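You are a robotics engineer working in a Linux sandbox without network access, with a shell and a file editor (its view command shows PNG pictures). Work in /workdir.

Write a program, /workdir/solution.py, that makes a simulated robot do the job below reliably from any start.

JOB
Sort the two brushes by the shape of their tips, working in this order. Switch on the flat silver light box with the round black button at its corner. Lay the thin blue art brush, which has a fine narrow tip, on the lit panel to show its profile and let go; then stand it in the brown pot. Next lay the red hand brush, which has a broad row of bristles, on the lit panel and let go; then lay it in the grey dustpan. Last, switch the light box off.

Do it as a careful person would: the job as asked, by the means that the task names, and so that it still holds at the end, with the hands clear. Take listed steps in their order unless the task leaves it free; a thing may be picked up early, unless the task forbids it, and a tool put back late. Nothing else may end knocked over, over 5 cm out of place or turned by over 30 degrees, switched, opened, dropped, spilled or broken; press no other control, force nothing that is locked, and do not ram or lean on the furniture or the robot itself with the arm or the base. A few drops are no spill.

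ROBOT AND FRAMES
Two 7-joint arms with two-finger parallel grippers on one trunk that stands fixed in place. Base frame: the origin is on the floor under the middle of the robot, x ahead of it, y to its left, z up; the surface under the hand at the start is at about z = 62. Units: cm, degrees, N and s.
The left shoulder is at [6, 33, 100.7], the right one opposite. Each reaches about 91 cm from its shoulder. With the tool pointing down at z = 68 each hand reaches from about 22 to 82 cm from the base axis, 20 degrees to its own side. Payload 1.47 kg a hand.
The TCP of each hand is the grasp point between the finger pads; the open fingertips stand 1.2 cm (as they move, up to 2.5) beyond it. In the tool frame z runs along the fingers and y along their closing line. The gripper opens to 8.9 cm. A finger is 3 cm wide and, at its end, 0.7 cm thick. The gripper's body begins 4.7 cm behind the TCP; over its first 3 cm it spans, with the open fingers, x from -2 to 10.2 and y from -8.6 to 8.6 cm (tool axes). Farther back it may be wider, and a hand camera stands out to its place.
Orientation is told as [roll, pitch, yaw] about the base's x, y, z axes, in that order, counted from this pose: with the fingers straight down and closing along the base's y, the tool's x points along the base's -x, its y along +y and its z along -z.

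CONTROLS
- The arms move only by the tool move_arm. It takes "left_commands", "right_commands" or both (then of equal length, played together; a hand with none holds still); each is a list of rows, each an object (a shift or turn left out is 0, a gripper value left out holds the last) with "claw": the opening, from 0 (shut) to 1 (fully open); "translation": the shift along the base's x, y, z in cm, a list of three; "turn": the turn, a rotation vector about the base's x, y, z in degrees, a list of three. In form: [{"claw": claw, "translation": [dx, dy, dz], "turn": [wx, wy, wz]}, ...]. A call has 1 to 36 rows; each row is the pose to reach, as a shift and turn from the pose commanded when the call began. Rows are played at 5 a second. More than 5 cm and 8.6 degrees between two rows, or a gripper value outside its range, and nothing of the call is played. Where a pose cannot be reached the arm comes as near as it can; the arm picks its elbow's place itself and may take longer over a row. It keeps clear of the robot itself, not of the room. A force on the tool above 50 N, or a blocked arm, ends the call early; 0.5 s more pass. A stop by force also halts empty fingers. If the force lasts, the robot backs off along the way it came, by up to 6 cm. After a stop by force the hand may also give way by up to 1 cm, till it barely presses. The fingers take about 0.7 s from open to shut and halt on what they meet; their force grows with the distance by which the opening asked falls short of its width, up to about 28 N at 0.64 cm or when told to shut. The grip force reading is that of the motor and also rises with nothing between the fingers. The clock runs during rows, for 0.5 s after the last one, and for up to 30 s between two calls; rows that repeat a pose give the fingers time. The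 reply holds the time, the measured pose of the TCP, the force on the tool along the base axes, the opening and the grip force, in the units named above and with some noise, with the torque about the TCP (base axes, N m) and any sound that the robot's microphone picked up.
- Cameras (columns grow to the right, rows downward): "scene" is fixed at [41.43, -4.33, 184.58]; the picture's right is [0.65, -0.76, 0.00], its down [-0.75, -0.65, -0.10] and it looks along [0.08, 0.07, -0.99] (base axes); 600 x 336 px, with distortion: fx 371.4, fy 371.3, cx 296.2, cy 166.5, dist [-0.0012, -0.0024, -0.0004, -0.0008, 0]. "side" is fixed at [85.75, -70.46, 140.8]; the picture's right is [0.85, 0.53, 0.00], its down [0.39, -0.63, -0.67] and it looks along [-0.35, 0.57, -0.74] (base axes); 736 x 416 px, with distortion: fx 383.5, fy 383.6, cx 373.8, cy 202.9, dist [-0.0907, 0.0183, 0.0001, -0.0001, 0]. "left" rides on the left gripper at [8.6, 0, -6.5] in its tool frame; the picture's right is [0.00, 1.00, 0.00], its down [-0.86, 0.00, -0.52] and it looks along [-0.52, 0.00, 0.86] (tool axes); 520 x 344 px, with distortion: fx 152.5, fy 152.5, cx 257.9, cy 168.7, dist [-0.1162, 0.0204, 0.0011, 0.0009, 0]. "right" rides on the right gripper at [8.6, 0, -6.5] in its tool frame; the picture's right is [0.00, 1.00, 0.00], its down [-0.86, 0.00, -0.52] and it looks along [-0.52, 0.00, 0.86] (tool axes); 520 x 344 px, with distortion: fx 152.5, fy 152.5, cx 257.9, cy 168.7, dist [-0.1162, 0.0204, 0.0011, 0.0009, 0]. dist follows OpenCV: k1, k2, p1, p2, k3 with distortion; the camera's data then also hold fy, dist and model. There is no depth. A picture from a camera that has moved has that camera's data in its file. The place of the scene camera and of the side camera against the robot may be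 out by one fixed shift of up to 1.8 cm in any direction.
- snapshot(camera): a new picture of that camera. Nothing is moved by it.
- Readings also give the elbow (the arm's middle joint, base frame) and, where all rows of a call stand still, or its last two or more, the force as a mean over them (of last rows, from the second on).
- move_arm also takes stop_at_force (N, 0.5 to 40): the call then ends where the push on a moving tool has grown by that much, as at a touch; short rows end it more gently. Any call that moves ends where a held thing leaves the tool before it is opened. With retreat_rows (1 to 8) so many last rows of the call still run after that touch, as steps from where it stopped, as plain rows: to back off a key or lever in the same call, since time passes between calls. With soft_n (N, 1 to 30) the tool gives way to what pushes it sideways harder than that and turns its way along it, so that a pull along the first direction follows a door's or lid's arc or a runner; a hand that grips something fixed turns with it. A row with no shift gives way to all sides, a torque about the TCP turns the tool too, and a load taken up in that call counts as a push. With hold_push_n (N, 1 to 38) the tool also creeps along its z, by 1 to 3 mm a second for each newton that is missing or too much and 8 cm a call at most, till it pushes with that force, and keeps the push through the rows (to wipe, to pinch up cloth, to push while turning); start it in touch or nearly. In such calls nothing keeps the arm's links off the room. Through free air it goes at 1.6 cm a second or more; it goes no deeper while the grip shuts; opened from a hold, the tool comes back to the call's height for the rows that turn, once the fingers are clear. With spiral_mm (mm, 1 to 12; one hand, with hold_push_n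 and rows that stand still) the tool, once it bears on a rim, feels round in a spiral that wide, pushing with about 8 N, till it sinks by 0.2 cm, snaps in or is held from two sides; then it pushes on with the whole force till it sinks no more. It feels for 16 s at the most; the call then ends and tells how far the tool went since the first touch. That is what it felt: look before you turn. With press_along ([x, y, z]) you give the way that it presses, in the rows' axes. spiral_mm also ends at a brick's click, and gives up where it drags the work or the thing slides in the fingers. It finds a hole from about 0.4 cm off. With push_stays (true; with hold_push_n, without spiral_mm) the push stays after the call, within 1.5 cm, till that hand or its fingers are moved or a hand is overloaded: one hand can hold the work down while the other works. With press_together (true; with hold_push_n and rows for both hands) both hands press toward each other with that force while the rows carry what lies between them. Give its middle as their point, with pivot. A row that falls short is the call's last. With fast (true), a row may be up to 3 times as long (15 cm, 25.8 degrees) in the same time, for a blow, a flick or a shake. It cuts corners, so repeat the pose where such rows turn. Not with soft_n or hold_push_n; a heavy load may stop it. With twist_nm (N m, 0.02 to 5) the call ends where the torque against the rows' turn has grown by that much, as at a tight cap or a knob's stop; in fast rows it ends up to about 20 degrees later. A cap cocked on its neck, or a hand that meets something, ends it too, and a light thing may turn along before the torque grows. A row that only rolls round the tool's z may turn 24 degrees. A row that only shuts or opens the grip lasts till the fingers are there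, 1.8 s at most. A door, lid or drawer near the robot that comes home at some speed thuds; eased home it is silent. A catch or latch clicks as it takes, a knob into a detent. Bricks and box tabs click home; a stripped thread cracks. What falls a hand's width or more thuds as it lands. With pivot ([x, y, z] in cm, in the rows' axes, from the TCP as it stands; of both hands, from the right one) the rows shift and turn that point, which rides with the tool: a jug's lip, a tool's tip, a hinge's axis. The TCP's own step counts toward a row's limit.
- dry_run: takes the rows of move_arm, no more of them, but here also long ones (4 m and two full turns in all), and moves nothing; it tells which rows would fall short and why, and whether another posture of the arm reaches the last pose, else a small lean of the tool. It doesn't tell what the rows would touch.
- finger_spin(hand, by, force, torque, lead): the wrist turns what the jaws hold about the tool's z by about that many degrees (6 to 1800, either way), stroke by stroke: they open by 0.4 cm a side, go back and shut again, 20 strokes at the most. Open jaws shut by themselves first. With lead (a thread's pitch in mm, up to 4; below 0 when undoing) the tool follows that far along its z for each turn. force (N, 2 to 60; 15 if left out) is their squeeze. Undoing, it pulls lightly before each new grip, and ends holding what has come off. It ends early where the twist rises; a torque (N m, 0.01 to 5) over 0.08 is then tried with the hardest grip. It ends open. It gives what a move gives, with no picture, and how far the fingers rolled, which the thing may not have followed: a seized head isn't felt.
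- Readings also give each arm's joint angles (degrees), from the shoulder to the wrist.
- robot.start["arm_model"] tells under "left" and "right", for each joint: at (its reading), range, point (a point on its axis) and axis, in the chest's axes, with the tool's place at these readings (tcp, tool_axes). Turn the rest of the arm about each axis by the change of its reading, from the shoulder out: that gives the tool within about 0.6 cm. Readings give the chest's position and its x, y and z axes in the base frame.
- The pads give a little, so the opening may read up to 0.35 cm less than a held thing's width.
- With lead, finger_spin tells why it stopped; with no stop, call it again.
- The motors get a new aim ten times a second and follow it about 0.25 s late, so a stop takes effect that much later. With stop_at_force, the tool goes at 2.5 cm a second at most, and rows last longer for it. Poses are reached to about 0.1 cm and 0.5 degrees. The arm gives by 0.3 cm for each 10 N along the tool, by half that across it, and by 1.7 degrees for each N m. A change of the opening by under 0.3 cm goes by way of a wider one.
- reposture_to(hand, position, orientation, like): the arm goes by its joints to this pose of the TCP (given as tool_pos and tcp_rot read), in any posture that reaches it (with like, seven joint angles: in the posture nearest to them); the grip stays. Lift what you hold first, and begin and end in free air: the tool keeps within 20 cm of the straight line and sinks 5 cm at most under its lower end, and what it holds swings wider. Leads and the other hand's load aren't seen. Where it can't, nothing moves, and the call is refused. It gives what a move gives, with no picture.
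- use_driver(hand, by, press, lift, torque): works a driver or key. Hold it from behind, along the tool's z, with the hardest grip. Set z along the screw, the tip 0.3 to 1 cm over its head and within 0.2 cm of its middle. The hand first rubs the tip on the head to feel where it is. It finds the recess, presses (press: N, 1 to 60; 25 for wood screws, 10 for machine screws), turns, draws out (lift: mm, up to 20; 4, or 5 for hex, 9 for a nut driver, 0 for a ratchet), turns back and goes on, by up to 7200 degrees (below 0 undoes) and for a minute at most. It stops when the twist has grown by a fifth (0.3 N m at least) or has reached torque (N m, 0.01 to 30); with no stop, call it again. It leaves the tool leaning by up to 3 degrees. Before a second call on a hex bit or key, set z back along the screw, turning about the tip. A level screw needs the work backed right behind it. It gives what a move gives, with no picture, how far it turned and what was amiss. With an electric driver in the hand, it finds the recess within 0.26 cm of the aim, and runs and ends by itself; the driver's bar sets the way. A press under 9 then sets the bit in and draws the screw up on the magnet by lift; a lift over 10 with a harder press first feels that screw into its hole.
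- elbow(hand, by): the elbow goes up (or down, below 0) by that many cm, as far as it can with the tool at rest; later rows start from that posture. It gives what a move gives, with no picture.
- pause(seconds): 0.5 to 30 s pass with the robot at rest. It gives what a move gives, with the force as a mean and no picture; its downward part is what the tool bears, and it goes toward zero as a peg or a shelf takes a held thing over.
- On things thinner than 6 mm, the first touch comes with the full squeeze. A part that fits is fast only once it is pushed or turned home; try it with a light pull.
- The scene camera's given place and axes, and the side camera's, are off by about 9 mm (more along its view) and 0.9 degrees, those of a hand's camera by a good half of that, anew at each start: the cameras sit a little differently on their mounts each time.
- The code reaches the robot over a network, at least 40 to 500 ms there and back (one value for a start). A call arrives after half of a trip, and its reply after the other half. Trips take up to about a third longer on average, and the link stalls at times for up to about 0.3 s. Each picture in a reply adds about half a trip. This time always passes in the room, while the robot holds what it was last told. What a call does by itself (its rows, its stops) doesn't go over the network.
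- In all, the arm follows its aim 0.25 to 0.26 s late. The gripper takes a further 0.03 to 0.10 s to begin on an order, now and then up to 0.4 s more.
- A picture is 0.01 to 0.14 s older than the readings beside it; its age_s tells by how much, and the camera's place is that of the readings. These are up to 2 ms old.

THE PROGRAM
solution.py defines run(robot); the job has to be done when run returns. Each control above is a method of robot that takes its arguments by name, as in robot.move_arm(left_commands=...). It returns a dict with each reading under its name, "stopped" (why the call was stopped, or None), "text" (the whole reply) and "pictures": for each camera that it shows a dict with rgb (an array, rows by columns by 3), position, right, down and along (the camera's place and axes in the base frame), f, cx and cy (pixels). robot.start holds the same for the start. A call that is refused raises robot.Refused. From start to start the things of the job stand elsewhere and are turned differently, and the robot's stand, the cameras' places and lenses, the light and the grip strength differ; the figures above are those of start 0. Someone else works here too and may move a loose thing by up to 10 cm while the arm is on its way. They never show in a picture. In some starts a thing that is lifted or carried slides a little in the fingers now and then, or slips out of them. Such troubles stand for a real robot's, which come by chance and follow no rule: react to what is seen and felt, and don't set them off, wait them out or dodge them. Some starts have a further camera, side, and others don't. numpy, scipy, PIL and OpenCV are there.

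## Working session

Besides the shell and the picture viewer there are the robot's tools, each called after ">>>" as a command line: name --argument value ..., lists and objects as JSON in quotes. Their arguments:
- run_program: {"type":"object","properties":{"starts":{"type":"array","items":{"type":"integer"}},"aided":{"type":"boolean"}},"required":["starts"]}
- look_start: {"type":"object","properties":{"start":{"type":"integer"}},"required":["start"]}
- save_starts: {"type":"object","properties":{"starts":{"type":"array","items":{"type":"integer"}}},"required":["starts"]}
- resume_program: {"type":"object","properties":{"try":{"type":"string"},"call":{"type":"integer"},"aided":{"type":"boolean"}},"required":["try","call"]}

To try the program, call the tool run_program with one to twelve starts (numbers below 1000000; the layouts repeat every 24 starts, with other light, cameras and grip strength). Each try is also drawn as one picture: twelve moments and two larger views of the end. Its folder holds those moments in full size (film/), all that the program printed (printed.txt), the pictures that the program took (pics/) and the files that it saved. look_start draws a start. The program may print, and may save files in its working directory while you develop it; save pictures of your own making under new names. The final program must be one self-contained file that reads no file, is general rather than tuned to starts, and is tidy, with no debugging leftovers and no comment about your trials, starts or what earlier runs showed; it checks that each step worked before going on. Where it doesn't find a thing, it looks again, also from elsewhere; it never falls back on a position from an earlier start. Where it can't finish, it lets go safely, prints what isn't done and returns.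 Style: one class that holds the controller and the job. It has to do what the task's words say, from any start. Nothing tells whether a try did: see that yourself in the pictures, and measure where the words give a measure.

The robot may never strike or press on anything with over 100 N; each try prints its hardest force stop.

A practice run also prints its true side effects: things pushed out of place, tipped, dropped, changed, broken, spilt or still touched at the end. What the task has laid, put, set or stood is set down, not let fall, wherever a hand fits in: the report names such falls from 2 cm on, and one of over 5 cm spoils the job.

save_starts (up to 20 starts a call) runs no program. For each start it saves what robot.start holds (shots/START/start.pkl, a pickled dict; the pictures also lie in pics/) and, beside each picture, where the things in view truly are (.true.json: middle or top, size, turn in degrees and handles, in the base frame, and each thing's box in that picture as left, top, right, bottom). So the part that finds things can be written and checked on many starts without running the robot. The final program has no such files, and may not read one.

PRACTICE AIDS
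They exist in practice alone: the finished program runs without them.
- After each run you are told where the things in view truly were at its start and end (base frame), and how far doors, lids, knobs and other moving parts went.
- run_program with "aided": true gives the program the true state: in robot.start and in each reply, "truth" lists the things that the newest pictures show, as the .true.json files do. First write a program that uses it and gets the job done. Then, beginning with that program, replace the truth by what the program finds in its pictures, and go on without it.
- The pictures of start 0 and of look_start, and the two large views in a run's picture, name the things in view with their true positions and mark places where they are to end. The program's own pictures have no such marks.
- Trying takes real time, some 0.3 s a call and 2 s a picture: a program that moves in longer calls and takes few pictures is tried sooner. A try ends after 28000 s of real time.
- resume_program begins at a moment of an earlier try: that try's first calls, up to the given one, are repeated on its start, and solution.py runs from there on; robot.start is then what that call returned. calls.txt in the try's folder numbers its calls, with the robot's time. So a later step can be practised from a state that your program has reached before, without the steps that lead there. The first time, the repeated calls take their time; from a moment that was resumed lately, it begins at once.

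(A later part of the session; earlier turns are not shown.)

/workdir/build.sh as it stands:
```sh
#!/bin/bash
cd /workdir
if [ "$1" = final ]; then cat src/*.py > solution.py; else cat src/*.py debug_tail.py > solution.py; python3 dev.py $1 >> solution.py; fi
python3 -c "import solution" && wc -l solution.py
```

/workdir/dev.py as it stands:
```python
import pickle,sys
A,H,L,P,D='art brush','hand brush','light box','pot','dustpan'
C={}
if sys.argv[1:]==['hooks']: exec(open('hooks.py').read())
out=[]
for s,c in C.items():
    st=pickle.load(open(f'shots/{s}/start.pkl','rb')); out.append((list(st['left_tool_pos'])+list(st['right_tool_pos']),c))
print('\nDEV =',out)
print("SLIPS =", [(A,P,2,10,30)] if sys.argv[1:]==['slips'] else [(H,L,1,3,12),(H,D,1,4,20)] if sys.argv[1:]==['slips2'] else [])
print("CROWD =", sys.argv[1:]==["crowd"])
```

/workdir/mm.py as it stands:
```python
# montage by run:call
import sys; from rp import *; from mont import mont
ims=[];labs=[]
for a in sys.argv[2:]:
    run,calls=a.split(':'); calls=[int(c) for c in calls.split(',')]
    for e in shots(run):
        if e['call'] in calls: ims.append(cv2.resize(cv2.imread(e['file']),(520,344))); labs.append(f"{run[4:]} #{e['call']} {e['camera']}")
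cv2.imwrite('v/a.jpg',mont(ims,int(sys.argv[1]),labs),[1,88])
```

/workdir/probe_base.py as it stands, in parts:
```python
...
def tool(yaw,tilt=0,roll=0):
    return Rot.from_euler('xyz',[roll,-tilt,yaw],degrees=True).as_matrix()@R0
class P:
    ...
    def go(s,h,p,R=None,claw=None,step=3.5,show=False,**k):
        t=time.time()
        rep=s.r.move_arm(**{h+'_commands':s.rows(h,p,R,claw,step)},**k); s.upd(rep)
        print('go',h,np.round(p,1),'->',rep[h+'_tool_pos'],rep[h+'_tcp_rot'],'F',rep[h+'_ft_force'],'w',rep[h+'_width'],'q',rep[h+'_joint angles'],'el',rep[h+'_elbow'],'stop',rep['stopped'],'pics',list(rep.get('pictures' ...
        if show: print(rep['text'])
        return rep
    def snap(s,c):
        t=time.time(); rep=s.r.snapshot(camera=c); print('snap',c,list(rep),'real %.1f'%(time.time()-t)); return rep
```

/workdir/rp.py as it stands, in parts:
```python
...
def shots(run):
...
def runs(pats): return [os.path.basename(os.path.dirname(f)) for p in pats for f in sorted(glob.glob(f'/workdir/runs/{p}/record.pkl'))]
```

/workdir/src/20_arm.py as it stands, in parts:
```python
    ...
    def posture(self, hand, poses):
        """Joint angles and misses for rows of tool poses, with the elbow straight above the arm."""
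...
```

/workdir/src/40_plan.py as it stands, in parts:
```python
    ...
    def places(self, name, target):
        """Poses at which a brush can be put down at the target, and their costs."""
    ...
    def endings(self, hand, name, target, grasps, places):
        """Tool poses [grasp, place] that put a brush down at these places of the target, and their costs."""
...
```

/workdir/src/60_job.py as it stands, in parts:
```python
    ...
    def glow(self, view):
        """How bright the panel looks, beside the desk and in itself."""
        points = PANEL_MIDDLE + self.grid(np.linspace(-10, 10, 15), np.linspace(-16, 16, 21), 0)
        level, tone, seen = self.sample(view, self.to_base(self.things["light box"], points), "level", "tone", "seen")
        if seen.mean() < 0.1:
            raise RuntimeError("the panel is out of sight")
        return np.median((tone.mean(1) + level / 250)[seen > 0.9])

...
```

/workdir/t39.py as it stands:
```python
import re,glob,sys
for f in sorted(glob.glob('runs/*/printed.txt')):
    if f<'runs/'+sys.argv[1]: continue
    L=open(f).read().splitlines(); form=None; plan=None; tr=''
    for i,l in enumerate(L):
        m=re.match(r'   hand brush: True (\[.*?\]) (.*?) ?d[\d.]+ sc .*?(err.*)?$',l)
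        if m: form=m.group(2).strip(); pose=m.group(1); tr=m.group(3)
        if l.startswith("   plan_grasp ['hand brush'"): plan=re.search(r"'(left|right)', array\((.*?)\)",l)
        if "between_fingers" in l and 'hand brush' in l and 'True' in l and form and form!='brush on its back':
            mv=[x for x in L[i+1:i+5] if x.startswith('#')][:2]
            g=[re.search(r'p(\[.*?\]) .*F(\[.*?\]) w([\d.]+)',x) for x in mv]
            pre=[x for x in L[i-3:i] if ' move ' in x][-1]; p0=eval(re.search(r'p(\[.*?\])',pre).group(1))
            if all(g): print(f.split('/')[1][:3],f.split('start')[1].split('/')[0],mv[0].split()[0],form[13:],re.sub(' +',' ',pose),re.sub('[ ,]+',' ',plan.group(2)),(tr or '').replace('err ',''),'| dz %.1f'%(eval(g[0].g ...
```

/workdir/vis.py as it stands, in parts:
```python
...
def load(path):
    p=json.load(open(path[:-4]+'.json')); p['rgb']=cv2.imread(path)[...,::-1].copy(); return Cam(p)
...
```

```bash
cd /workdir && cat fz.py
```

```text
# kinematic fuzzing of the whole job: fz.py first last [level]
import sys,time,pickle,copy,io,contextlib,numpy as np
from rp import M
from scipy.spatial.transform import Rotation
L=pickle.load(open('layouts.pkl','rb'))
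import glob,os
if not os.path.exists('starts.pkl'):
    STARTS=[[] for _ in range(24)]; seen=set()
    for f in glob.glob('shots/*/start.pkl')+glob.glob('runs/*/record.pkl'):
        n=int(f.split('/')[1].split('start')[-1])
        if n in seen: continue
        st=pickle.load(open(f,'rb')); st=st.get('start',st); seen.add(n); STARTS[n%24].append({k:v for k,v in st.items() if k not in('pictures','truth')})
    pickle.dump(STARTS,open('starts.pkl','wb'))
STARTS=pickle.load(open('starts.pkl','rb'))
class Rob:
    class Refused(Exception): pass
    def __init__(s,st): s.start=st
    def elbow(s,hand,by):
        B=s.B; q=B.joints(hand); lo,hi=B.arms[hand]['range'].T; z0=None; B.count['elbow']+=1; B.calls+=1
        for _ in range(150):
            tcp,tool,pts,ax=B.chain(hand,q[None]); J=np.concatenate([np.cross(ax[0],tcp[0]-pts[0]),30*ax[0]],1).T
            n=np.linalg.svd(J)[2][-1]; z=pts[0,3,2]; z0=z if z0 is None else z0
            dz=(np.cross(ax[0,:3],pts[0,3]-pts[0,:3])[:,2]*n[:3]).sum()
            if abs(dz)<0.8 or z-z0>by: break
            new=q+np.sign(dz)*n*2
            if (new<lo+5).any() or (new>hi-5).any(): break
            q=B.follow(hand,new,B.pose(hand)[None,None])[0][0,-1]; B.check(hand,q[None])
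        B.readings[hand+'_joint angles']=q; return {}
    def reposture_to(s,hand,position,orientation,like):
        B=s.B; B.count['repo']+=1; B.calls+=1; pose=np.array([*position,orientation[2],-orientation[1]])
        q=B.follow(hand,np.array(like),np.repeat(pose[None,None],4,1))[0][0,-1]
        path=np.linspace(B.joints(hand),q,20); tcp=B.chain(hand,path)[0]; a,b=tcp[0],tcp[-1]
        t=np.clip((tcp-a)@(b-a)/max((b-a)@(b-a),1e-6),0,1); dev=np.linalg.norm(tcp-a-t[:,None]*(b-a),axis=1).max()
        pass
        B.check(hand,path); B.put(hand,q); return {}
class F(M.BrushSorter):
    def __init__(B,seed,level):
        things,st=L[seed%24]; S=STARTS[seed%24]; st=S[seed//24%len(S)]; things=dict(things); things['desk']=M.BrushSorter.compose(things['light box'],[1.2,-2.2,0,0]); B.wall=(99,); r=Rob(st); r.B=B; super().__init__(r); B.rng=np.random.default_rng(seed); B.level=level
        B.T=copy.deepcopy(things); B.TF={n:n for n in M.MOVABLE}; B.lit=False; B.inhand=None; B.log=[]; B.calls=0; B.maxsw=0
        import collections; B.count=collections.Counter(); B.moves=level; B.drops=level>1; B.readings['stopped']=None; B.bad=set()
    def put(B,h,q):
        tcp,tool,_,_=B.chain(h,q[None]); e=Rotation.from_matrix(tool[0]@M.TOOL_DOWN).as_euler('xyz',degrees=True)
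        B.readings.update({h+'_joint angles':q,h+'_tool_pos':tcp[0].tolist(),h+'_tcp_rot':e.tolist()}); B.aim[h]=B.measured(h)
        if tcp[0,2]<80: B.maxsw=max(B.maxsw,abs(q[2]))
    def check(B,h,q):
        lo,hi=B.arms[h]['range'].T
        import traceback; why='<'.join(f.name for f in traceback.extract_stack()[::-1][1:7] if f.name not in('send','glide','persist','run','reach','one'))
        over=np.maximum(lo-q,q-hi).max(0)
        if over.max()>1.5: B.bad.add(f'limit{1+over.argmax()} {h[0]} by {over.max():.0f} {why}@{B.calls}')
        if 'desk' not in B.things: return
        balls=B.arm_balls(h,q,B.hand_balls(B.opening(h)))
        g=(57.5-B.to_local(B.T['desk'],balls[...,:3])[...,1]-balls[...,3]).min(1)
        if g[0]>g.min() and g.min()<B.wall[0]: B.wall=(g.min(),why,q[g.argmin(),:3].round())
        for n in ('robot','lamp','pot','dustpan'):
            if n in B.things and (c:=B.crowding(balls,[m for m in B.things if m!=n])).max()>12:
                k=B.crowding(balls[c.argmax()][:,None],[m for m in B.things if m!=n]).argmax(); B.bad.add(f'hit {n} {h[0]} {c.max():.0f} ball{k} {balls[c.argmax(),k].round()} q{q[c.argmax()].round()} {why}@{B.calls}')
        o=B.present_balls(M.HANDS[h=='left']); d=np.linalg.norm(balls[:,1:,None,:3]-o[1:,:3],axis=3)-balls[:,1:,None,3]-o[1:,3]
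        if d.min()<0: B.bad.add(f'arms@{B.calls} {d.min():.1f} {h[0]} {why} {B.pose(h).round()} {B.pose(M.HANDS[h=="left"]).round()} balls {np.unravel_index(d.argmin(),d.shape)}')
    def send(B,h,poses,opening=None,**o):
        B.calls+=1; drop=B.inhand and B.holder==h and B.drops and not o and B.rng.random()<0.12
        whole=poses
        if drop: poses=poses[:1+B.rng.integers(len(poses))]
        q=B.follow(h,B.joints(h),np.repeat(poses,2,0)[None])[0][0]; B.check(h,q[1::2]); lo,hi=B.arms[h]['range'].T; B.put(h,np.clip(q[-1],lo,hi))
        if opening is not None: B.readings[h+'_width']=opening
        if drop:
            n=B.inhand; form=B.TF[n] if n=='art brush' else B.rng.choice(M.FORMS[n]); p=B.pose(h)
            if B.jolt(n,np.array([p[0],p[1],62,p[3]]),0,6,180,form): B.inhand=None; B.drops=B.rng.random()<0.3; B.readings[h+'_width']=0; B.log.append(f'DROP {B.T[n].round()} {form}')
            elif len(whole)>len(poses): return B.send(h,whole[len(poses):],opening)
        B.check_hold()
        if o and B.moves and B.rng.random()<0.2 and not B.inhand:
            n=min(('art brush','hand brush'),key=lambda n:np.linalg.norm(B.T[n][:2]-poses[-1,:2]))
            if np.linalg.norm(B.T[n][:2]-poses[-1,:2])<9 and B.jolt(n,B.T[n],5,10,35,B.TF[n]): B.moves-=1; B.log.append(f'MOVE {n[:3]} {B.T[n].round()}')
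        if not o and B.moves and B.inhand and B.rng.random()<0.05:
            n=M.HOME[B.inhand]
            if np.linalg.norm(B.T[n][:2]-poses[-1,:2])>18 and B.jolt(n,B.T[n],5,10,35,n): B.moves-=1; B.log.append(f'MOVE {n[:3]} {B.T[n].round()}')
        if o and np.linalg.norm(poses[-1,:2]-B.to_base(B.T['light box'],M.BUTTON)[:2])<1.2 and B.opening(h)<0.2: B.lit=not B.lit
        return 'touch' if o else None
    def jolt(B,name,base,r0,r1,turn,form):
        rng=B.rng; keep=B.things,B.form,B.held; B.things,B.form,B.held={**B.T,'robot':np.zeros(4)},{**B.TF,name:form},None
        try:
            for _ in range(60):
                p=base+[*(rng.uniform(r0,r1)*B.heading(rng.uniform(0,360)))[:2],0,rng.uniform(-turn,turn)]; p[2]=B.ground(p[:3])
                if name in ('pot','dustpan'):
                    pts=B.to_base(p,np.array([[0,0,0]] if name=='pot' else [[-17,0,0],[17,12,0],[17,-12,0],[-4,12,0],[-4,-12,0],[6,12,0]])); balls=np.column_stack([pts+[0,0,1],np.full(len(pts),4 if name=='pot' else 0.5)])
                    if p[2]>63: continue
                else: balls=B.thing_balls(name); balls[:,:3]=B.to_base(p,balls[:,:3])
                on=p[2]>63
                if not B.on_desk(balls[:,:3],0).all() or on and (B.ground(balls[:,:3])<63).mean()>0.3: continue
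                if B.crowding(balls[None],(name,'light box') if on else (name,))[0]<4: B.T[name]=p; B.TF[name]=form; return True
        finally: B.things,B.form,B.held=keep
    def creep(B,h,goal,force):
        goal=np.array(goal,float); goal[2]+=0.6*bool(B.held); return super().creep(h,goal,force)
    def set_jaws(B,h,opening,rows=1):
        B.calls+=1
        if opening==0:
            p=B.pose(h); tip=B.backed_off(p,-2.5)
            for n in ('art brush','hand brush'):
                l=B.to_local(B.T[n],tip[:3])
                if abs(l[1])<3 and abs(l[0])<10 and B.TF[n]!='standing brush':
                    B.inhand=n; opening=M.WIDTH[B.TF[n]]
        elif B.inhand:
            n=B.inhand; B.inhand=None; B.T[n]=B.things[n].copy()
            if n=='art brush' and np.linalg.norm(B.pose(h)[:2]-B.T['pot'][:2])<5: B.T[n]=B.T['pot'].copy(); B.TF[n]='standing brush'
            elif B.T[n][2]>63 and B.lit: B.count['shown '+n]+=1
        B.readings[h+'_width']=opening
    def snapshot(B,c): B.calls+=1; return c
    def calibrate(B,*a): pass
    def make_view(B,c,p): return {'camera':c,'origin':np.array([41,-4,184.]) if c=='scene' else B.measured(c)[0]+B.measured(c)[1]@[8.6,0,-6.5]}
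    def fit_desk(B,v): return B.T['desk']+[B.rng.normal(),B.rng.normal()*1.3-0.5,0,B.rng.normal()*0.6]
    def find_lamp(B,v): B.things['lamp']=B.T['lamp']; B.solids['lamp']=(5.0,[(0,0,1,0,0,9,8)]); return True
    def spot(B,v,name,form,reach,least):
        T=B.T[name]
        if form!=B.TF.get(name,name) or reach and np.linalg.norm(T[:2]-B.things[name][:2])>reach or name==B.inhand: return None
        if v['camera']!='scene' and np.linalg.norm(T[:2]-v['origin'][:2])>45: return None
        return T+B.rng.normal(size=4)*[.25,.25,0,.8],0.9,1.0
    def match(B,v,form,middle,r,least=0.5): return np.append(B.to_base(B.T['light box'],M.BUTTON),0),1,1
    def panel_has_moved(B,v): return False
    def glow(B,v): return 0.8+0.9*B.lit
    def between_fingers(B,h,n): B.calls+=1; return B.near(B.T[n],B.things[n],2.5,10)
    def out_of_balance(B,h): return False
def one(seed,level,verbose=False):
    B=F(seed,level); t=time.time()
    class W:
        def write(s,x):
            if x.strip() and x!='Setback:': B.log.append(f'#{B.calls} '+x.strip().replace('the ','').replace(' is not between fingers',' gone').replace(' is not in fingers',' lost'))
    with contextlib.redirect_stdout(W()): B.run()
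    ok=B.TF['art brush']=='standing brush' and np.linalg.norm(B.T['hand brush'][:2]-B.T['dustpan'][:2])<13 and not B.lit and B.count['shown art brush'] and B.count['shown hand brush'] and not B.inhand
    import itertools
    log=[k+(f' x{n}' if (n:=len(list(g)))>1 else '') for k,g in itertools.groupby(B.log)]
    print(seed,'ok' if ok else 'FAIL',f'wall {B.wall[0]:.1f} {B.wall[1:] if B.wall[0]<4 else ""} calls {B.calls} sw {B.maxsw:.0f} el {B.count["elbow"]} re {B.count["repo"]}/{B.count["refused"]}',sorted(B.bad) or '','; '.join(log[:-1] if ok else log),f'{time.time()-t:.0f}s',flush=True)
    return B
if __name__=='__main__':
    for seed in range(int(sys.argv[1]),int(sys.argv[2])):
        if not os.environ.get('TIGHT') or seed%24 in (2,6,12,14,16,17,18,20): one(seed,int(sys.argv[3]))
```

```bash
cd /workdir && cat probe_base.py; sed -i 's/form!=.brush on its back./(form=="brush on its back")==(len(sys.argv)>2)/' t39.py; python3 t39.py 020 back; grep -n '^#9[0-1] \|^#8[0-9] ' runs/045_start33/printed.txt | cut -c1-120; python3 - <<'E'
import pickle
r=pickle.load(open('/workdir/runs/045_start33/record.pkl','rb'))
print([e for e in r['log'] if e['call']==90][0]['truth']['hand brush'])
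E
```

```text
import time, pickle
import numpy as np
from scipy.spatial.transform import Rotation as Rot
R0=np.diag([-1.,1,-1])
def tool(yaw,tilt=0,roll=0):
    return Rot.from_euler('xyz',[roll,-tilt,yaw],degrees=True).as_matrix()@R0
class P:
    def __init__(s,robot):
        s.r=robot; s.last=robot.start; s.T={}; s.upd(robot.start); s.n=0
    def upd(s,rep):
        s.last=rep
        for t in rep.get('truth',[]) if isinstance(rep.get('truth',[]),list) else rep['truth']['things']: s.T[t['name']]=t
    def pose(s,h):
        return np.array(s.last[h+'_tool_pos']),Rot.from_euler('xyz',s.last[h+'_tcp_rot'],degrees=True).as_matrix()@R0
    def rows(s,h,p,R,claw=None,step=3.5,deg=7.5):
        p0,Ra=s.pose(h)
        if R is None: R=Ra
        w=Rot.from_matrix(R@Ra.T).as_rotvec(degrees=True); d=np.array(p)-p0
        n=int(max(1,np.ceil(np.linalg.norm(d)/step),np.ceil(np.linalg.norm(w)/deg)))
        rows=[{'translation':(d*k/n).tolist(),'turn':(w*k/n).tolist()} for k in range(1,n+1)]
        if claw is not None:
            for r in rows: r['claw']=claw
        return rows
    def go(s,h,p,R=None,claw=None,step=3.5,show=False,**k):
        t=time.time()
        rep=s.r.move_arm(**{h+'_commands':s.rows(h,p,R,claw,step)},**k); s.upd(rep)
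        print('go',h,np.round(p,1),'->',rep[h+'_tool_pos'],rep[h+'_tcp_rot'],'F',rep[h+'_ft_force'],'w',rep[h+'_width'],'q',rep[h+'_joint angles'],'el',rep[h+'_elbow'],'stop',rep['stopped'],'pics',list(rep.get('pictures',{})),'t',rep['time_s'],'real %.1f'%(time.time()-t))
        if show: print(rep['text'])
        return rep
    def snap(s,c):
        t=time.time(); rep=s.r.snapshot(camera=c); print('snap',c,list(rep),'real %.1f'%(time.time()-t)); return rep
020 37 #105 back [ 70.4 5.7 64.2 267.6] [ 5.7 0. 3.8 0. -30. ] [ 0.1 -0.1] -0 tilt 177 | dz 0.0 [-0.8, 0.7, 0.0] 3.59 > 3.59 
020 37 #117 back [ 62.5 5. 64.2 270.7] [4.5 0. 3.4 0. 0. ] [0.2 0. ] -0 tilt 177 | dz -0.0 [-0.4, 0.1, 0.6] 3.6 > 3.6 
020 40 #85 back [ 69.1 -3.2 64.2 267.3] [4.5 0. 3.4 0. 0. ] [-0.2 -0.2] -1 tilt 177 | dz 0.0 [0.5, -0.3, 0.5] 3.6 > 3.6 
035 1 #76 back [ 64.3 4.1 64.2 268.8] [4.5 0. 3.4 0. 0. ] [-0.1  0.1] 1 tilt 176 | dz -0.0 [-0.3, -0.1, -0.2] 3.61 > 3.61 
035 1 #95 back [ 65.5 9.9 64.2 269. ] [ 5.1 0. 3.7 0. -15. ] [0.  0.1] -1 tilt 177 | dz 0.0 [-0.9, 0.0, -0.8] 3.61 > 3.61 
035 1 #129 back [ 67.4 2.7 64.2 257.8] [4.5 0. 3.4 0. 0. ] [0.2 0. ] -1 tilt 176 | dz 0.0 [0.7, 0.1, 0.8] 3.58 > 3.58 
035 8 #81 back [ 50.5 7.7 62. 255.8] [ 5.7 0. 3.8 0. -30. ] [-0.   0.1] 2 tilt 177 | dz -0.0 [0.4, 0.5, 0.6] 3.58 > 3.58 
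035 8 #142 back [ 76.4 6.2 64.2 239.9] [ 5.7 0. 3.8 0. -30. ] [-0.1 -0.3] -0 tilt 177 | dz 0.0 [0.3, -0.6, 0.3] 3.6 > 3.6 
035 8 #154 back [ 77.3 -0.7 64.2 203.1] [ 5.1 0. 3.7 0. -15. ] [0.9 0.2] 1 tilt 177 | dz 0.0 [0.2, -0.1, 0.4] 3.59 > 3.59 
035 9 #77 back [ 75.4 7.6 64.2 267.1] [ 5.5 -0. 3.7 180. 25. ] [ 0. -0.] -2 tilt 177 | dz 0.7 [0.3, -1.1, 5.9] 4.05 > 6.36 
035 9 #88 back [ 76.1 7.9 64.2 256.2] [ 8.1 0. 3.7 0. -42. ] [-0.2  0.1] 0 tilt 177 | dz 0.0 [-1.6, 0.9, 2.2] 3.6 > 3.6 TOUCH
035 9 #109 back [ 69. 10. 64.2 254.7] [ 5.1 0. 3.7 0. -15. ] [-0.3 -0.2] -0 tilt 177 | dz 0.0 [0.5, -1.0, -0.3] 3.62 > 3.62 
035 9 #120 back [ 71. -11.7 62. 212.6] [ 5.1 0. 5.2 0. -15. ] [-0.7  0.2] -0 tilt 169 | dz 0.0 [-1.2, -0.8, 5.7] 3.63 > 3.63 
045 13 #102 back [ 68.9 4.5 64.2 267.5] [ 5.1 0. 3.7 0. -15. ] [-0.5 -0.1] -1 tilt 177 | dz 0.1 [-0.1, 0.2, 1.2] 3.62 > 3.62 
045 13 #116 back [ 61.9 5.6 64.2 269.7] [4.5 0. 3.4 0. 0. ] [-0.5  0.9] -0 tilt 177 | dz -0.0 [-0.4, 0.1, 0.0] 3.58 > 3.58 
045 13 #127 back [ 62.9 -4. 64.2 263.9] [4.5 0. 3.4 0. 0. ] [-0.4  0.5] -0 tilt 176 | dz 0.1 [-0.1, -0.5, -0.1] 3.59 > 3.59 
045 16 #77 back [ 48.3 -4.7 62. 270.1] [4.5 0. 4.9 0. 0. ] [-0.   0.2] 0 tilt 177 | dz -0.0 [0.2, 0.0, -0.7] 2.39 > 2.39 
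045 16 #89 back [ 60.5 -1.1 64.2 270.6] [4.5 0. 3.4 0. 0. ] [-0.  -0.4] -0 tilt 177 | dz 0.0 [-0.7, -0.3, 1.4] 3.6 > 3.6 
045 16 #100 back [ 67.3 -36.5 62. 223.8] [4.5 0. 3.4 0. 0. ] [-0.5 -0.5] -0 tilt 176 | dz 0.0 [-0.3, -0.1, 0.9] 3.63 > 3.63 
045 2 #72 back [ 78.4 -0.9 64.2 266.7] [ 6.1 0. 3.7 0. -42. ] [0.  0.2] 1 tilt 177 | dz 0.3 [-0.6, -2.1, 5.3] 4.21 > 6.34 TOUCH
045 2 #83 back [ 78.3 -0.4 64.2 260.6] [ 5.7 0. 3.8 0. -30. ] [-0.3  0.2] -0 tilt 177 | dz 0.5 [0.2, -1.6, 5.1] 4.17 > 3.76 
045 2 #96 back [ 74.8 -2.7 64.2 245. ] [ 5.1 0. 3.7 0. -15. ] [-0.4 -0.3] -1 tilt 177 | dz 0.0 [0.7, 1.3, -0.7] 3.6 > 3.6 
045 2 #108 back [ 74.7 -32.1 62. 229.7] [6.5 0. 3.4 0. 0. ] [-0.5 -0.4] -0 tilt 173 | dz 0.0 [0.2, 0.7, -0.2] 3.58 > 3.58 
045 32 #81 back [ 49.8 1.8 62. 276.5] [ 5.7 0. 3.8 0. -30. ] [-0.2  0.1] 1 tilt 177 | dz 0.0 [-0.4, 0.1, 0.0] 3.6 > 2.39 
045 32 #97 back [ 71.7 7.2 64.2 255.3] [ 5.1 0. 3.7 0. -15. ] [-0.2  0.3] -1 tilt 177 | dz 0.0 [0.9, 0.6, -1.0] 3.6 > 3.6 
045 32 #108 back [ 59.4 -25. 62. 331.4] [ 4.5 0. 3.4 180. 0. ] [-0.7  0.5] 0 tilt 176 | dz 0.0 [-0.2, -0.2, -0.1] 3.59 > 3.59 
045 8 #86 back [ 54.7 9.2 62. 263.8] [ 5.7 0. 3.8 0. -30. ] [-0.1  0.2] 1 tilt 177 | dz 0.0 [0.1, 0.1, 1.3] 3.59 > 3.59 
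045 8 #98 back [ 72.2 6.1 64.2 255.1] [ 5.1 0. 3.7 0. -15. ] [ 0.  -0.5] 0 tilt 177 | dz 0.0 [-0.5, 0.4, -0.4] 3.6 > 3.6 
045 8 #110 back [ 71.1 1.7 64.2 264.1] [ 5.1 0. 3.7 0. -15. ] [ 0.1 -0. ] 0 tilt 176 | dz 0.0 [0.5, -0.4, 0.2] 3.61 > 3.61 
155:#80 move l t201 p[64.7, 2.18, 79.01] r[0.0, 0.1, 89.5] F[-0.3, 0.9, -0.1] w8.89 q[35, 50, -11, 73, 10, 58, -68] 
156:#81 snap left
161:#82 move l t207 p[45.06, 33.12, 109.7] r[-0.1, 0.2, 27.9] F[0.5, 0.0, 0.1] w8.89 q[21, -18, -17, 113, -5, 84, -148] 
162:#83 move r t211 p[71.28, -24.8, 83.93] r[0.0, -20.2, -29.9] F[0.4, -0.1, -0.8] w8.87 q[10, 35, 0, 96, -22, 36, -124]
163:#84 snap right
168:#85 move r t220 p[63.27, -19.23, 81.5] r[0.1, -10.2, -150.5] F[-0.3, -0.6, 0.2] w8.87 q[26, 41, -15, 84, 8, 66, -20]
169:#86 move r t225 p[64.25, 2.0, 78.98] r[0.0, -0.2, 88.8] F[0.0, -0.9, -0.7] w8.87 q[49, 58, -31, 65, 29, 64, 109] 
170:#87 snap right
174:#88 move r t229 p[64.18, 2.25, 76.02] r[0.1, -0.2, 88.8] F[-0.6, 0.2, 0.3] w8.87 q[49, 61, -30, 65, 30, 62, 109] 
175:#89 move r t234 p[64.22, 2.32, 67.0] r[0.1, -0.2, 88.8] F[0.1, 0.1, -0.4] w8.87 q[46, 71, -27, 61, 32, 55, 109] 
176:#90 snap right
178:#91 move r t237 p[64.26, 2.34, 67.07] r[-0.3, -0.2, 89.2] F[-1.0, -1.8, 1.9] w6.08 q[46, 70, -27, 61, 32, 54, 108] 
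{'name': 'hand brush', 'centre': [65.5, 6.8, 66.0], 'size': [28.4, 3.6, 7.8], 'yaw': -90.0, 'tilt': 90, 'foot_top_z': [64.2, 67.8], 'handles': [[68.0, 15.2, 66.0]]}
```

```bash
cd /workdir && cat > t41.py <<'E'
# glow in the close looks after laying on the panel, against the middle of the two glows at switching on
import sys,re; from rp import *
for run in runs(sys.argv[1:]):
    g=[float(x) for x in re.findall(r'glow \[\] -> ([-\d.]+)',open(f'runs/{run}/printed.txt').read())]
    if len(g)<2: continue
    out=[]; prev=None
    for e in shots(run):
        s=e['state']
        if e['why']==['glance','close_look'] and not s['held']:
            n=[n for n in s['handled'] if s['doubt'].get(n)==3.0 and s['things'][n][2]>63]
            if n:
                B,v,p=e['make']()
                try: out.append('%s%.2f'%(n[0][0],(B.glow(v)-g[0])/(g[1]-g[0])))
                except RuntimeError: out.append('unseen')
    print(run,'%.2f %.2f'%tuple(g[:2]),*out)
E
python3 t41.py '04[0145]_*' '03[89]_*'
```

```text
040_start0 1.05 1.58 a1.52 h1.68
040_start1 1.03 1.66 a1.30 h1.37
040_start11 1.07 1.64 a1.47 a1.61 h1.46
040_start24 1.08 1.61 a1.77 h1.47
040_start3 1.05 1.69 a1.44 h1.44
040_start4 1.05 1.90 a1.12 h0.97
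040_start6 1.10 1.79 a1.16 h1.21
040_start7 1.05 1.60 a1.78 h1.45
040_start8 1.06 1.82 a1.20 h1.13
040_start9 1.01 1.66 a1.58 h1.50 h1.51
041_start13 1.03 1.54 a1.73 h1.70
041_start14 0.89 1.81 a1.23 h1.21
041_start16 0.96 1.90 a1.25 h1.13
041_start17 0.97 1.93 a1.10 h1.06
041_start18 1.06 1.88 a1.10 h1.06
041_start20 1.01 1.86 a1.15 h1.17
041_start21 1.00 1.92 a1.18 h1.15
041_start22 0.97 1.75 a1.30 h1.08
041_start23 0.96 1.59 a1.67 h1.47
041_start33 0.97 1.67 a1.41 h1.29
041_start9 1.01 1.66 a1.59 h1.41
041_start96 0.91 1.62 a1.44 h1.32
044_start19 0.94 1.71 a1.47 h1.31
044_start22 0.97 1.76 a1.00 h1.25
044_start4 1.05 1.90 a1.13 h0.95
044_start5 1.07 1.68 a1.52 h1.56
044_start8 1.09 1.86 a1.12 h1.01
044_start9 1.02 1.66 a1.58 h1.53
045_start13 1.03 1.55 a1.74 h1.66
045_start16 1.02 1.90 a1.22 h1.18
045_start19 0.95 1.71 a1.47 h-0.21
045_start2 1.02 1.85 a1.26 h1.19 h1.19
045_start22 0.96 1.76 a0.99
045_start32 0.94 1.82 a1.12 h-0.06
045_start33 0.97 1.67 a1.53 h1.36
045_start4 1.04 1.90 a1.13 h0.99
045_start46 0.92 1.71 a1.42 h1.34
045_start5 1.07 1.68 a1.52 h1.25
045_start8 1.08 1.86 a1.12 h1.04
045_start9 1.01 1.66 a1.59 h1.56
038_start138 1.09 1.95 a1.04 h0.85
038_start139 1.03 1.90 a1.22 h1.08
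038_start140 1.10 1.74 a1.44 h1.44
038_start141 1.03 1.92 a1.16 h1.04
038_start142 1.03 1.83 a1.27 a1.33 h1.10
038_start143 1.21 1.50 a2.01 h1.96
038_start144 1.01 1.69 a1.46 h1.45
038_start145 1.11 1.65 a1.58 h1.43
038_start146 1.17 1.76 a1.47 a1.48 h1.27
038_start147 0.88 1.42 a1.65
038_start148 1.01 1.89 a0.99 h1.03
038_start161 1.11 1.96 a1.14 h1.08
039_start0 1.06 1.58
039_start10 1.06 1.65 a1.57 h1.52
039_start12 1.11 1.80 a1.14 h1.05
039_start147 0.88 1.42 a1.69 h1.38
039_start15 1.00 1.96 a1.15 h1.09
039_start19 0.95 1.71 a1.46 h1.35
039_start2 1.01 1.91 a1.17 h1.11
039_start5 1.07 1.68 a1.49 h1.61
```

```bash
cd /workdir && cp probe_base.py solution.py && cat >> solution.py <<'E'
def run(robot):
    p=P(robot); h='right'; R=tool(90)
    p.go(h,[64.3,2.3,73],R,0.0); p.go(h,[64.3,2.3,73],R,0.0)
    for x,y in ((66.5,2.3),(64.6,2.3),(63.4,2.3),(62.2,2.3),(66.5,-4),(64.4,-4),(67.6,10.5),(68,15)):
        p.go(h,[x,y,71.0],R,step=2)
        p.go(h,[x,y,67.0],R,step=0.15,stop_at_force=1.5)
        print('TOP',x,y,round(p.last['right_tool_pos'][2]-2.43-64.2,2))
        p.go(h,[x,y,71.0],R,step=2)
    print(p.snap('right')['truth'])
E
awk '/^#98 /{f=1} f' runs/045_start32/printed.txt | grep -v '^   pot\|^   dustpan: False' | cut -c1-170 | head -60; cat fz3.out
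```

```text
#98 move r t267 p[70.31, 2.14, 71.79] r[-0.2, 14.6, -105.1] F[-0.3, -0.7, -3.0] w3.6 q[30, 67, -8, 56, 24, 49, -62] 
   out_of_balance ['right'] -> False  (0.0s)
   plan_ending ['dustpan'] -> (np.float64(4.27654702201676), array([ 66.5, -29.6,  66. , 315.5, -15. ]))  (0.1s)
#99 move r t272 p[66.45, -29.63, 73.88] r[-0.2, 14.8, -44.5] F[0.2, 0.0, 0.5] w4.75 q[0, 51, -1, 78, 12, 62, -142] 
#100 move r t273 p[66.45, -29.63, 73.89] r[-0.2, 14.8, -44.5] F[0.6, 0.4, -0.1] w0.04 q[0, 51, -1, 78, 12, 62, -142] 
SLIP at [ 66.  -28.1  74.  -50.1 -15. ] edge 23.4 pot [59.8 37.8] w 0.04
Setback: the hand brush is not in the fingers
#101 move r t276 p[60.71, -22.66, 83.94] r[0.0, -0.3, -60.0] F[-0.7, -0.1, -0.3] w8.89 q[17, 25, -7, 106, 4, 49, -112] 
#102 snap right
   hand brush: True [ 60.2 -26.   62.  330. ] brush on its back d0.9 sc [0, (1.0, 1.0), (0.54, 1.0), 0] err [ 0.1 -0.5] -1 tilt 176
   plan_grasp ['hand brush', 'dustpan'] -> (np.float64(3.398746042681388), 'right', array([  4.5,   0. ,   3.4, 180. ,   0. ]), 0)  (0.5s)
   plan_grasp ['hand brush', 'dustpan'] -> (np.float64(3.398746042681388), 'right', array([  4.5,   0. ,   3.4, 180. ,   0. ]), 0)  (0.5s)
#103 move r t284 p[64.04, -28.43, 77.44] r[0.0, -0.4, 150.0] F[-0.6, 0.5, -0.9] w6.28 q[32, 41, -33, 99, 29, 49, 16] 
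#104 snap right
   hand brush: True [ 59.4 -25.   62.  331.4] brush on its back d0.7 sc [0, (0.95, 1.0), 0, 0] err [-0.7  0.5] 0 tilt 176
#105 move r t288 p[63.26, -27.31, 74.4] r[0.1, -0.1, 151.5] F[0.2, -0.1, -0.4] w6.28 q[33, 43, -31, 101, 30, 44, 15] 
#106 move r t293 p[63.16, -27.21, 65.38] r[0.1, -0.1, 151.5] F[0.1, 0.8, 0.3] w6.28 q[29, 54, -26, 98, 36, 37, 12] 
#107 snap right
   between_fingers ['right', 'hand brush'] -> True  (0.0s)
#108 move r t295 p[63.22, -27.25, 65.38] r[-0.1, -0.4, 151.5] F[-0.2, -0.2, -0.1] w3.59 q[29, 54, -25, 97, 36, 37, 12] 
#109 move r t297 p[63.2, -27.32, 69.4] r[-0.3, -0.8, 151.5] F[0.0, -0.2, -2.7] w3.59 q[30, 49, -28, 99, 34, 40, 13] 
   out_of_balance ['right'] -> False  (0.0s)
   plan_ending ['dustpan'] -> (np.float64(3.0331581849375424), array([ 67.1, -30. ,  65.7, 495.5,   0. ]))  (0.1s)
#110 elbo r t298 p[63.17, -27.41, 69.39] r[-0.3, -0.8, 151.5] F[-0.4, 0.5, -3.0] w3.59 q[15, 45, -10, 101, 14, 36, 25] 
#111 move r t301 p[67.04, -30.07, 73.77] r[-0.3, 0.0, 135.5] F[0.9, -0.4, -2.0] w3.59 q[15, 46, -15, 92, 16, 44, 38] 
#112 move r t304 p[66.98, -30.17, 69.1] r[-0.3, -0.1, 135.3] F[-0.2, 0.1, -2.5] w3.59 q[14, 51, -14, 91, 17, 40, 37] stopped in row 12 (right hand): the force on the tool
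#113 move r t305 p[67.02, -30.08, 68.95] r[0.0, -0.3, 135.3] F[1.0, 0.8, -2.0] w3.59 q[14, 52, -14, 90, 17, 41, 37] stopped in row 2 (right hand): the force on the tool c
   set_down [] -> 3.224140586979672  (0.0s)
#114 move r t307 p[67.01, -30.09, 73.79] r[0.0, -0.2, 135.4] F[-1.0, 0.2, -1.7] w3.59 q[15, 46, -15, 92, 15, 45, 38] 
   plan_ending ['light box'] -> (np.float64(571.7217568920669), array([ 70.4,   2.3,  67.6, 450. ,   0. ]))  (1.1s)
Setback: no way to bring the hand brush to the light box
   plan_ending ['dustpan'] -> (np.float64(2.844874265145179), array([ 67.1, -30. ,  65.7, 495.5,   0. ]))  (0.1s)
#115 move r t310 p[67.15, -30.1, 73.74] r[0.0, -0.2, 135.4] F[-0.3, -0.1, -2.9] w3.59 q[15, 46, -15, 91, 15, 45, 38] 
#116 move r t313 p[67.05, -30.03, 68.92] r[0.0, -0.3, 135.4] F[-0.1, -0.2, -3.5] w3.59 q[14, 52, -13, 90, 16, 41, 37] stopped in row 12 (right hand): the force on the too
#117 move r t314 p[67.09, -30.12, 68.74] r[0.1, 0.1, 135.1] F[-1.1, 0.1, -2.2] w3.59 q[14, 52, -14, 90, 16, 40, 38] stopped in row 3 (right hand): the force on the tool c
   set_down [] -> 3.0141405869796642  (0.0s)
#118 move r t316 p[67.09, -29.99, 73.73] r[0.0, -0.3, 135.6] F[0.6, -0.1, -1.3] w3.59 q[15, 46, -14, 91, 15, 45, 38] 
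   plan_ending ['light box'] -> (np.float64(571.7208028867351), array([ 70.4,   2.3,  67.6, 450. ,   0. ]))  (1.1s)
Setback: no way to bring the hand brush to the light box
   plan_ending ['dustpan'] -> (np.float64(2.843407742983946), array([ 67.1, -30. ,  65.7, 495.5,   0. ]))  (0.1s)
#119 move r t320 p[67.1, -29.88, 73.65] r[0.0, -0.3, 136.1] F[0.2, 0.0, -2.1] w3.59 q[15, 46, -14, 91, 15, 45, 38] 
#120 move r t324 p[67.08, -29.91, 66.62] r[-0.1, -0.2, 136.0] F[0.2, -0.2, -1.3] w3.59 q[13, 55, -12, 89, 17, 38, 37] stopped in row 17 (right hand): the force on the too
#121 move r t326 p[67.11, -29.97, 65.81] r[0.3, -0.5, 135.7] F[0.2, -0.1, -0.2] w3.59 q[13, 56, -12, 88, 17, 39, 37] 
   set_down [] -> 0.08414058697967164  (0.0s)
#122 move r t327 p[67.1, -30.01, 65.76] r[0.2, -0.1, 135.6] F[-0.2, -0.2, -0.5] w6.35 q[13, 56, -12, 88, 17, 38, 37] 
#123 move r t329 p[67.2, -30.07, 77.99] r[0.2, -0.1, 135.6] F[0.5, -0.4, 0.8] w6.35 q[15, 42, -16, 91, 13, 50, 39] 
#124 snap right
   dustpan: True [ 72. -26.  62. 185.]  d0.7 sc [(0.58, 0.99)] err [0.5 1. ] -1 tilt 0
   hand brush: True [ 64.  -26.2  62.  313.8] brush on its back d0.7 sc [0, (0.94, 1.0), 0, 0] err [-0.7  1.4] -2 tilt 176
   dustpan: True [ 72. -26.  62. 185.]  d0.7 sc [(0.58, 0.99)] err [0.5 1. ] -1 tilt 0
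#125 elbo r t333 p[67.19, -30.07, 77.96] r[0.2, -0.1, 135.6] F[0.3, -0.1, 0.4] w6.35 q[15, 42, -15, 91, 13, 50, 39] 
#126 move r t337 p[63.42, -6.72, 84.85] r[0.0, 0.2, 60.3] F[-0.3, -0.8, -0.1] w0.02 q[45, 42, -28, 82, 20, 62, 133] 
#127 snap right
   glow [] -> 1.0231770277023315  (0.0s)
#128 move r t339 p[63.2, -6.41, 69.8] r[0.1, 0.2, 60.3] F[-0.1, -0.1, -0.2] w0.02 q[42, 56, -22, 83, 26, 46, 130] 
#129 move r t342 p[63.3, -6.33, 66.65] r[0.0, 0.2, 60.3] F[0.3, 0.3, 2.6] w0.02 q[41, 60, -21, 81, 26, 44, 130] stopped in row 12 (right hand): the force on the tool chan
#130 move r t345 p[63.08, -6.43, 84.8] r[0.0, 0.1, 59.8] F[0.9, 0.8, 0.3] w0.02 q[45, 41, -27, 83, 20, 61, 134] 
#131 snap right
   glow [] -> 1.6880264282226562  (0.0s)
Setback: the light box did not switch
```

>>> resume_program --try "045_start33" --call 87 --aided true

```text
start 33: the program crashed; ended at 261 s after 22 calls; force stops 0; side effects: none; picture: runs/046_start33/film.png
truly, at the start (base frame, cm): light box power button middle [58.0, -6.5, 64.2], slid to -0.0 (shut 0.0, open 0.2); art brush middle [37.5, 4.2, 62.5], turned 90.0 degrees; light box top top [72.9, 10.0, 64.2], turned -90.0 degrees; brush water pot middle [50.9, 49.8, 66.2], turned 131.0 degrees; hand brush middle [46.0, 3.1, 65.9], turned -90.0 degrees; dustpan middle [81.6, -30.4, 65.2], turned 162.0 degrees; light box middle [72.0, 10.0, 63.1], turned -90.0 degrees; paper blending stump middle [66.0, 43.0, 62.7], turned -90.0 degrees; top plan chest drawer middle [65.5, 7.0, 53.2], slid to 0.0 (shut 0.0, open 61.3)
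truly, at the end (base frame, cm): light box power button middle [58.0, -6.5, 64.2], slid to -0.0 (shut 0.0, open 0.2); art brush middle [51.3, 53.5, 71.9], turned 85.0 degrees; light box top top [72.9, 10.0, 64.2], turned -90.0 degrees; brush water pot middle [50.9, 49.8, 66.2], turned 131.0 degrees; hand brush middle [65.5, 6.8, 66.0], turned -90.0 degrees; dustpan middle [81.6, -30.4, 65.2], turned 162.0 degrees; light box middle [72.0, 10.0, 63.1], turned -90.0 degrees; top plan chest drawer middle [65.5, 7.0, 53.2], slid to 0.0 (shut 0.0, open 61.3); second plan chest drawer middle [65.5, 7.0, 43.1], slid to 0.0 (shut 0.0, open 61.3); paper blending stump middle [66.0, 43.0, 62.7], turned -90.0 degrees; third plan chest drawer middle [65.5, 7.0, 33.0], slid to 0.0 (shut 0.0, open 61.3); desk lamp middle [80.5, 40.0, 84.8], turned -65.0 degrees
truly, parts that move: light box power button slides from 0 (shut) to 2 (open) mm: -0 at the start, -0 to 1.3 on the way, -0 at the end; top plan chest drawer slides from 0 (shut) to 613 (open) mm: 0 at the start, 0 to 0 on the way, 0 at the end; second plan chest drawer slides from 0 (shut) to 613 (open) mm: 0 at the start, 0 to 0 on the way, 0 at the end; third plan chest drawer slides from 0 (shut) to 613 (open) mm: 0 at the start, 0 to 0 on the way, 0 at the end; fourth plan chest drawer slides from 0 (shut) to 613 (open) mm: 0 at the start, 0 to 0 on the way, 0 at the end
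  71. ] -> [66.51, -4.01, 71.05] [0.1, -0.1, 90.1] F [0.0, 0.3, 0.7] w 0.0 q [42.3, 63.3, -27.0, 67.9, 29.7, 55.4, 101.4] el [28.52, -16.08, 109.64] stop None pics [] t 250.3 real 0.7
go right [66.5 -4.  67. ] -> [66.51, -4.09, 70.25] [0.0, 0.0, 89.6] F [-0.3, 0.9, 0.1] w 0.0 q [42.2, 64.2, -26.8, 67.8, 29.9, 54.7, 101.8] el [28.42, -15.81, 109.56] stop stopped in row 8 (right hand): the force on the tool changed by as much as was asked; the commanded pose now lies on the row's line, as far along as the tool got pics [] t 252.5 real 1.4
TOP 66.5 -4 3.62
go right [66.5 -4.  71. ] -> [66.45, -3.99, 70.95] [0.0, 0.0, 90.1] F [0.0, 0.0, -0.5] w 0.0 q [42.4, 63.3, -26.9, 68.1, 29.5, 55.2, 101.6] el [28.51, -15.85, 109.78] stop None pics [] t 253.4 real 0.5
go right [64.4 -4.  71. ] -> [64.44, -4.02, 71.07] [-0.1, -0.1, 90.1] F [-0.7, 0.0, 0.7] w 0.0 q [45.1, 59.4, -27.1, 75.8, 29.9, 51.8, 100.8] el [27.12, -14.95, 111.62] stop None pics [] t 254.5 real 0.5
go right [64.4 -4.  67. ] -> [64.45, -3.93, 69.3] [0.0, 0.0, 90.1] F [0.8, 1.3, 0.7] w 0.0 q [44.5, 61.5, -26.3, 74.9, 30.3, 50.6, 100.8] el [27.36, -15.03, 110.36] stop stopped in row 14 (right hand): the force on the tool changed by as much as was asked; the commanded pose now lies on the row's line, as far along as the tool got pics [] t 258.1 real 2.2
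TOP 64.4 -4 2.67
go right [64.4 -4.  71. ] -> [64.34, -3.99, 71.03] [0.0, 0.0, 90.1] F [0.3, -0.4, 0.9] w 0.0 q [45.1, 59.2, -26.9, 76.1, 29.7, 51.6, 101.0] el [27.04, -15.3, 111.82] stop None pics [] t 259.1 real 0.9
go right [67.6 10.5 71. ] -> [66.66, 6.25, 71.12] [-0.2, 0.2, 90.0] F [0.1, 0.2, 0.2] w 0.0 q [36.9, 86.9, -24.4, 19.3, 25.0, 75.5, 118.8] el [31.02, -16.99, 97.63] stop None pics [] t 261.1 real 1.4
Traceback (most recent call last):
  File "solution.py", line 37, in run
    p.go(h,[x,y,67.0],R,step=0.15,stop_at_force=1.5)
    ~~~~^^^^^^^^^^^^^^^^^^^^^^^^^^^^^^^^^^^^^^^^^^^^
  File "solution.py", line 26, in go
    rep=s.r.move_arm(**{h+'_commands':s.rows(h,p,R,claw,step)},**k); s.upd(rep)
Refused: the rows must be a list of 1 to 36 entries
```

```bash
cd /workdir && grep TOP runs/046_start33/printed.txt; cat fz3.out; python3 mm.py 3 045_start32:102,104,124
```

```text
TOP 66.5 2.3 3.6
TOP 64.6 2.3 2.68
TOP 63.4 2.3 2.5
TOP 62.2 2.3 2.43
TOP 66.5 -4 3.62
TOP 64.4 -4 2.67
ok 48 of 48; wall: 0.8 1.1 1.4 2.6 2.7 4.0 4.2 4.2 4.3 4.3 4.5 5.3 5.7 5.9 5.9 6.0 6.8 7.0 7.6 7.8  swivel: 48 48 53 54 62 66 66 68 
14 ok wall 0.8 ('travel<rest<approach', array([ 49., -23., -38])) calls 99 sw 26 el 6 re 1/0 DROP [ 41 21 62 -228] A; #26 A lost 22s
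16 ok wall 1.4 ('travel<rest<approach', array([ 38., -20., -31])) calls 98 sw 22 el 5 re 1/0 DROP [ 40 24 62 -281] A; #26 A lost 23s
20 ok wall 2.7 ('travel<rest<approach', array([ 37., -20., -30])) calls 135 sw 43 el 5 re 0/0 MOVE art [ 69 -0 64 -261]; #39 A gone; MOVE art [ 61 -3 64 -223]; #64 A gone 33s
23 ok wall 12.0 calls 105 sw 18 el 3 re 0/0 DROP [ 60 -2 64 -60] brush on its left; #57 H lost; MOVE dus [ 63 -28 62 7]; #84 H does not lie well within dustpan 21s
39 ok wall 12.4 calls 123 sw 29 el 6 re 1/0 DROP [ 64 -13 62 -447] A; #42 A lost; #48 no clear way for right hand; DROP [ 49 -47 64 -241] brush on its right; #99 H lost 25s
40 ok wall 2.6 ('travel<rest<approach', array([ 31., -19., -25])) calls 140 sw 28 el 9 re 1/0 DROP [48 1 62 85] A; #45 A lost; MOVE art [ 63 -11 64 -255]; #68 A gone 38s
44 ok wall 1.1 ('reposture_to<straighten<survey', array([116., -25., -87])) calls 132 sw 32 el 3 re 2/0 MOVE art [ 63 -4 64 -217]; #40 A gone; MOVE art [ 73 3 64 -228]; #65 A gone; DROP [ 45 -7 62 -263] brush on its right; #95 H lost 29s
```

View /workdir/v/a.jpg

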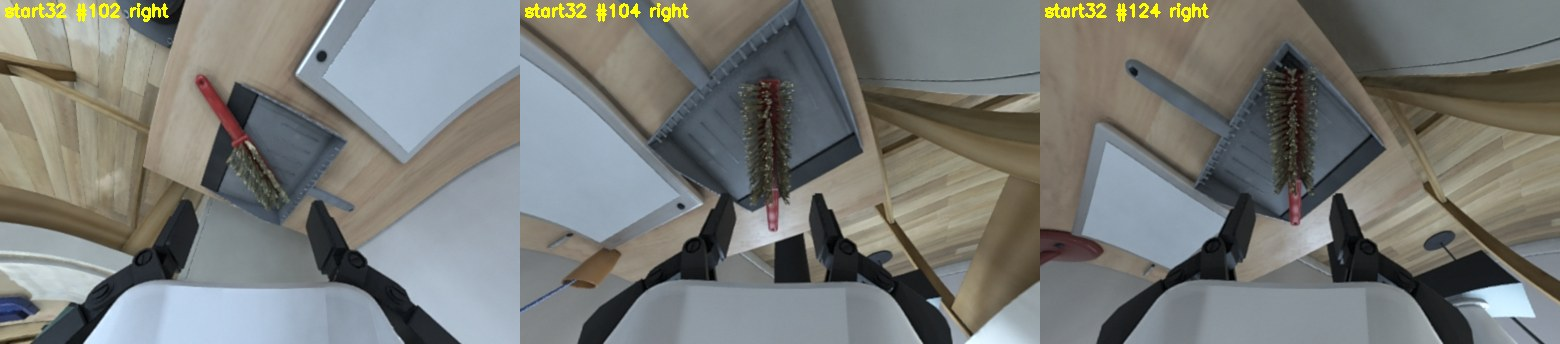

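```bash
cd /workdir && ./build.sh final && diff -r src bak/src_1900 && cat > t42.py <<'E'
from rp import *
e=[e for e in shots('045_start32') if e['call']==107][0]
B,v,p=e['make'](); B.holder,B.held,B.grasp='right','hand brush',np.array([4.5,0,3.4,180,0.])
print({k:v for k,v in B.things.items()},B.form)
P,c=B.places('hand brush','light box'); print(P[:5],c[:5],np.unique(P[:,3]))
ends,cost=B.endings('right','hand brush','light box',B.grasp[None],P); print(cost.round(0))
q,m=B.posture('right',ends[0,:3]); print(q,m)
E
python3 t42.py
```

```text
1446 solution.py
{'robot': array([0., 0., 0., 0.]), 'light box': array([77.4,  9.8, 62. ,  0. ]), 'desk': array([77.3,  7.3, 62. ,  0. ]), 'pot': array([59.8, 37.8, 62. ,  0. ]), 'dustpan': array([ 72. , -27.1,  62. , 185.5]), 'hand brush': array([ 59.4, -25. ,  62. , 331.4]), 'art brush': array([ 59.2,  37. ,  62. , 218.2]), 'lamp': array([74.6, 33.5, 99.1,  0. ])} {'light box': 'light box', 'pot': 'pot', 'dustpan': 'dustpan', 'hand brush': 'brush on its back', 'art brush': 'standing brush'}
[[ 72.4   6.8  64.2 255. ]
 [ 70.4   6.8  64.2 270. ]
 [ 78.4   3.8  64.2 225. ]
 [ 72.4   6.8  64.2  75. ]
 [ 78.4   9.8  64.2 255. ]] [ 5.8  8.2 10.3 12.  14. ] [ 60.  75.  90. 105. 120. 225. 240. 255. 270. 285. 300.]
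[[570. 563. 596. 631. 633. 651. 616. 714. 697. 626. 680. 671. 694. 704. 654. 677. 678. 660. 722. 705. 643. 688. 625. 671. 664. 609. 666. 668. 711. 665. 655. 636. 661. 600. 731. 689. 592. 639. 619. 645. 641. 688. 650.
  671. 687. 613. 720. 703. 652. 634. 648. 643. 658. 630. 667. 683. 699. 610. 624. 596. 633. 679. 683. 650. 576. 623. 721. 706. 737. 670.]]
[[ 28.6  95.3   0.    7.8   0.   76.4 133.5]
 [ 28.8  95.4   0.    7.7   0.   76.5 118.7]
 [ 25.9  95.8   0.    6.3   0.   77.  160.9]] [2.4 1.6 4.9]
```

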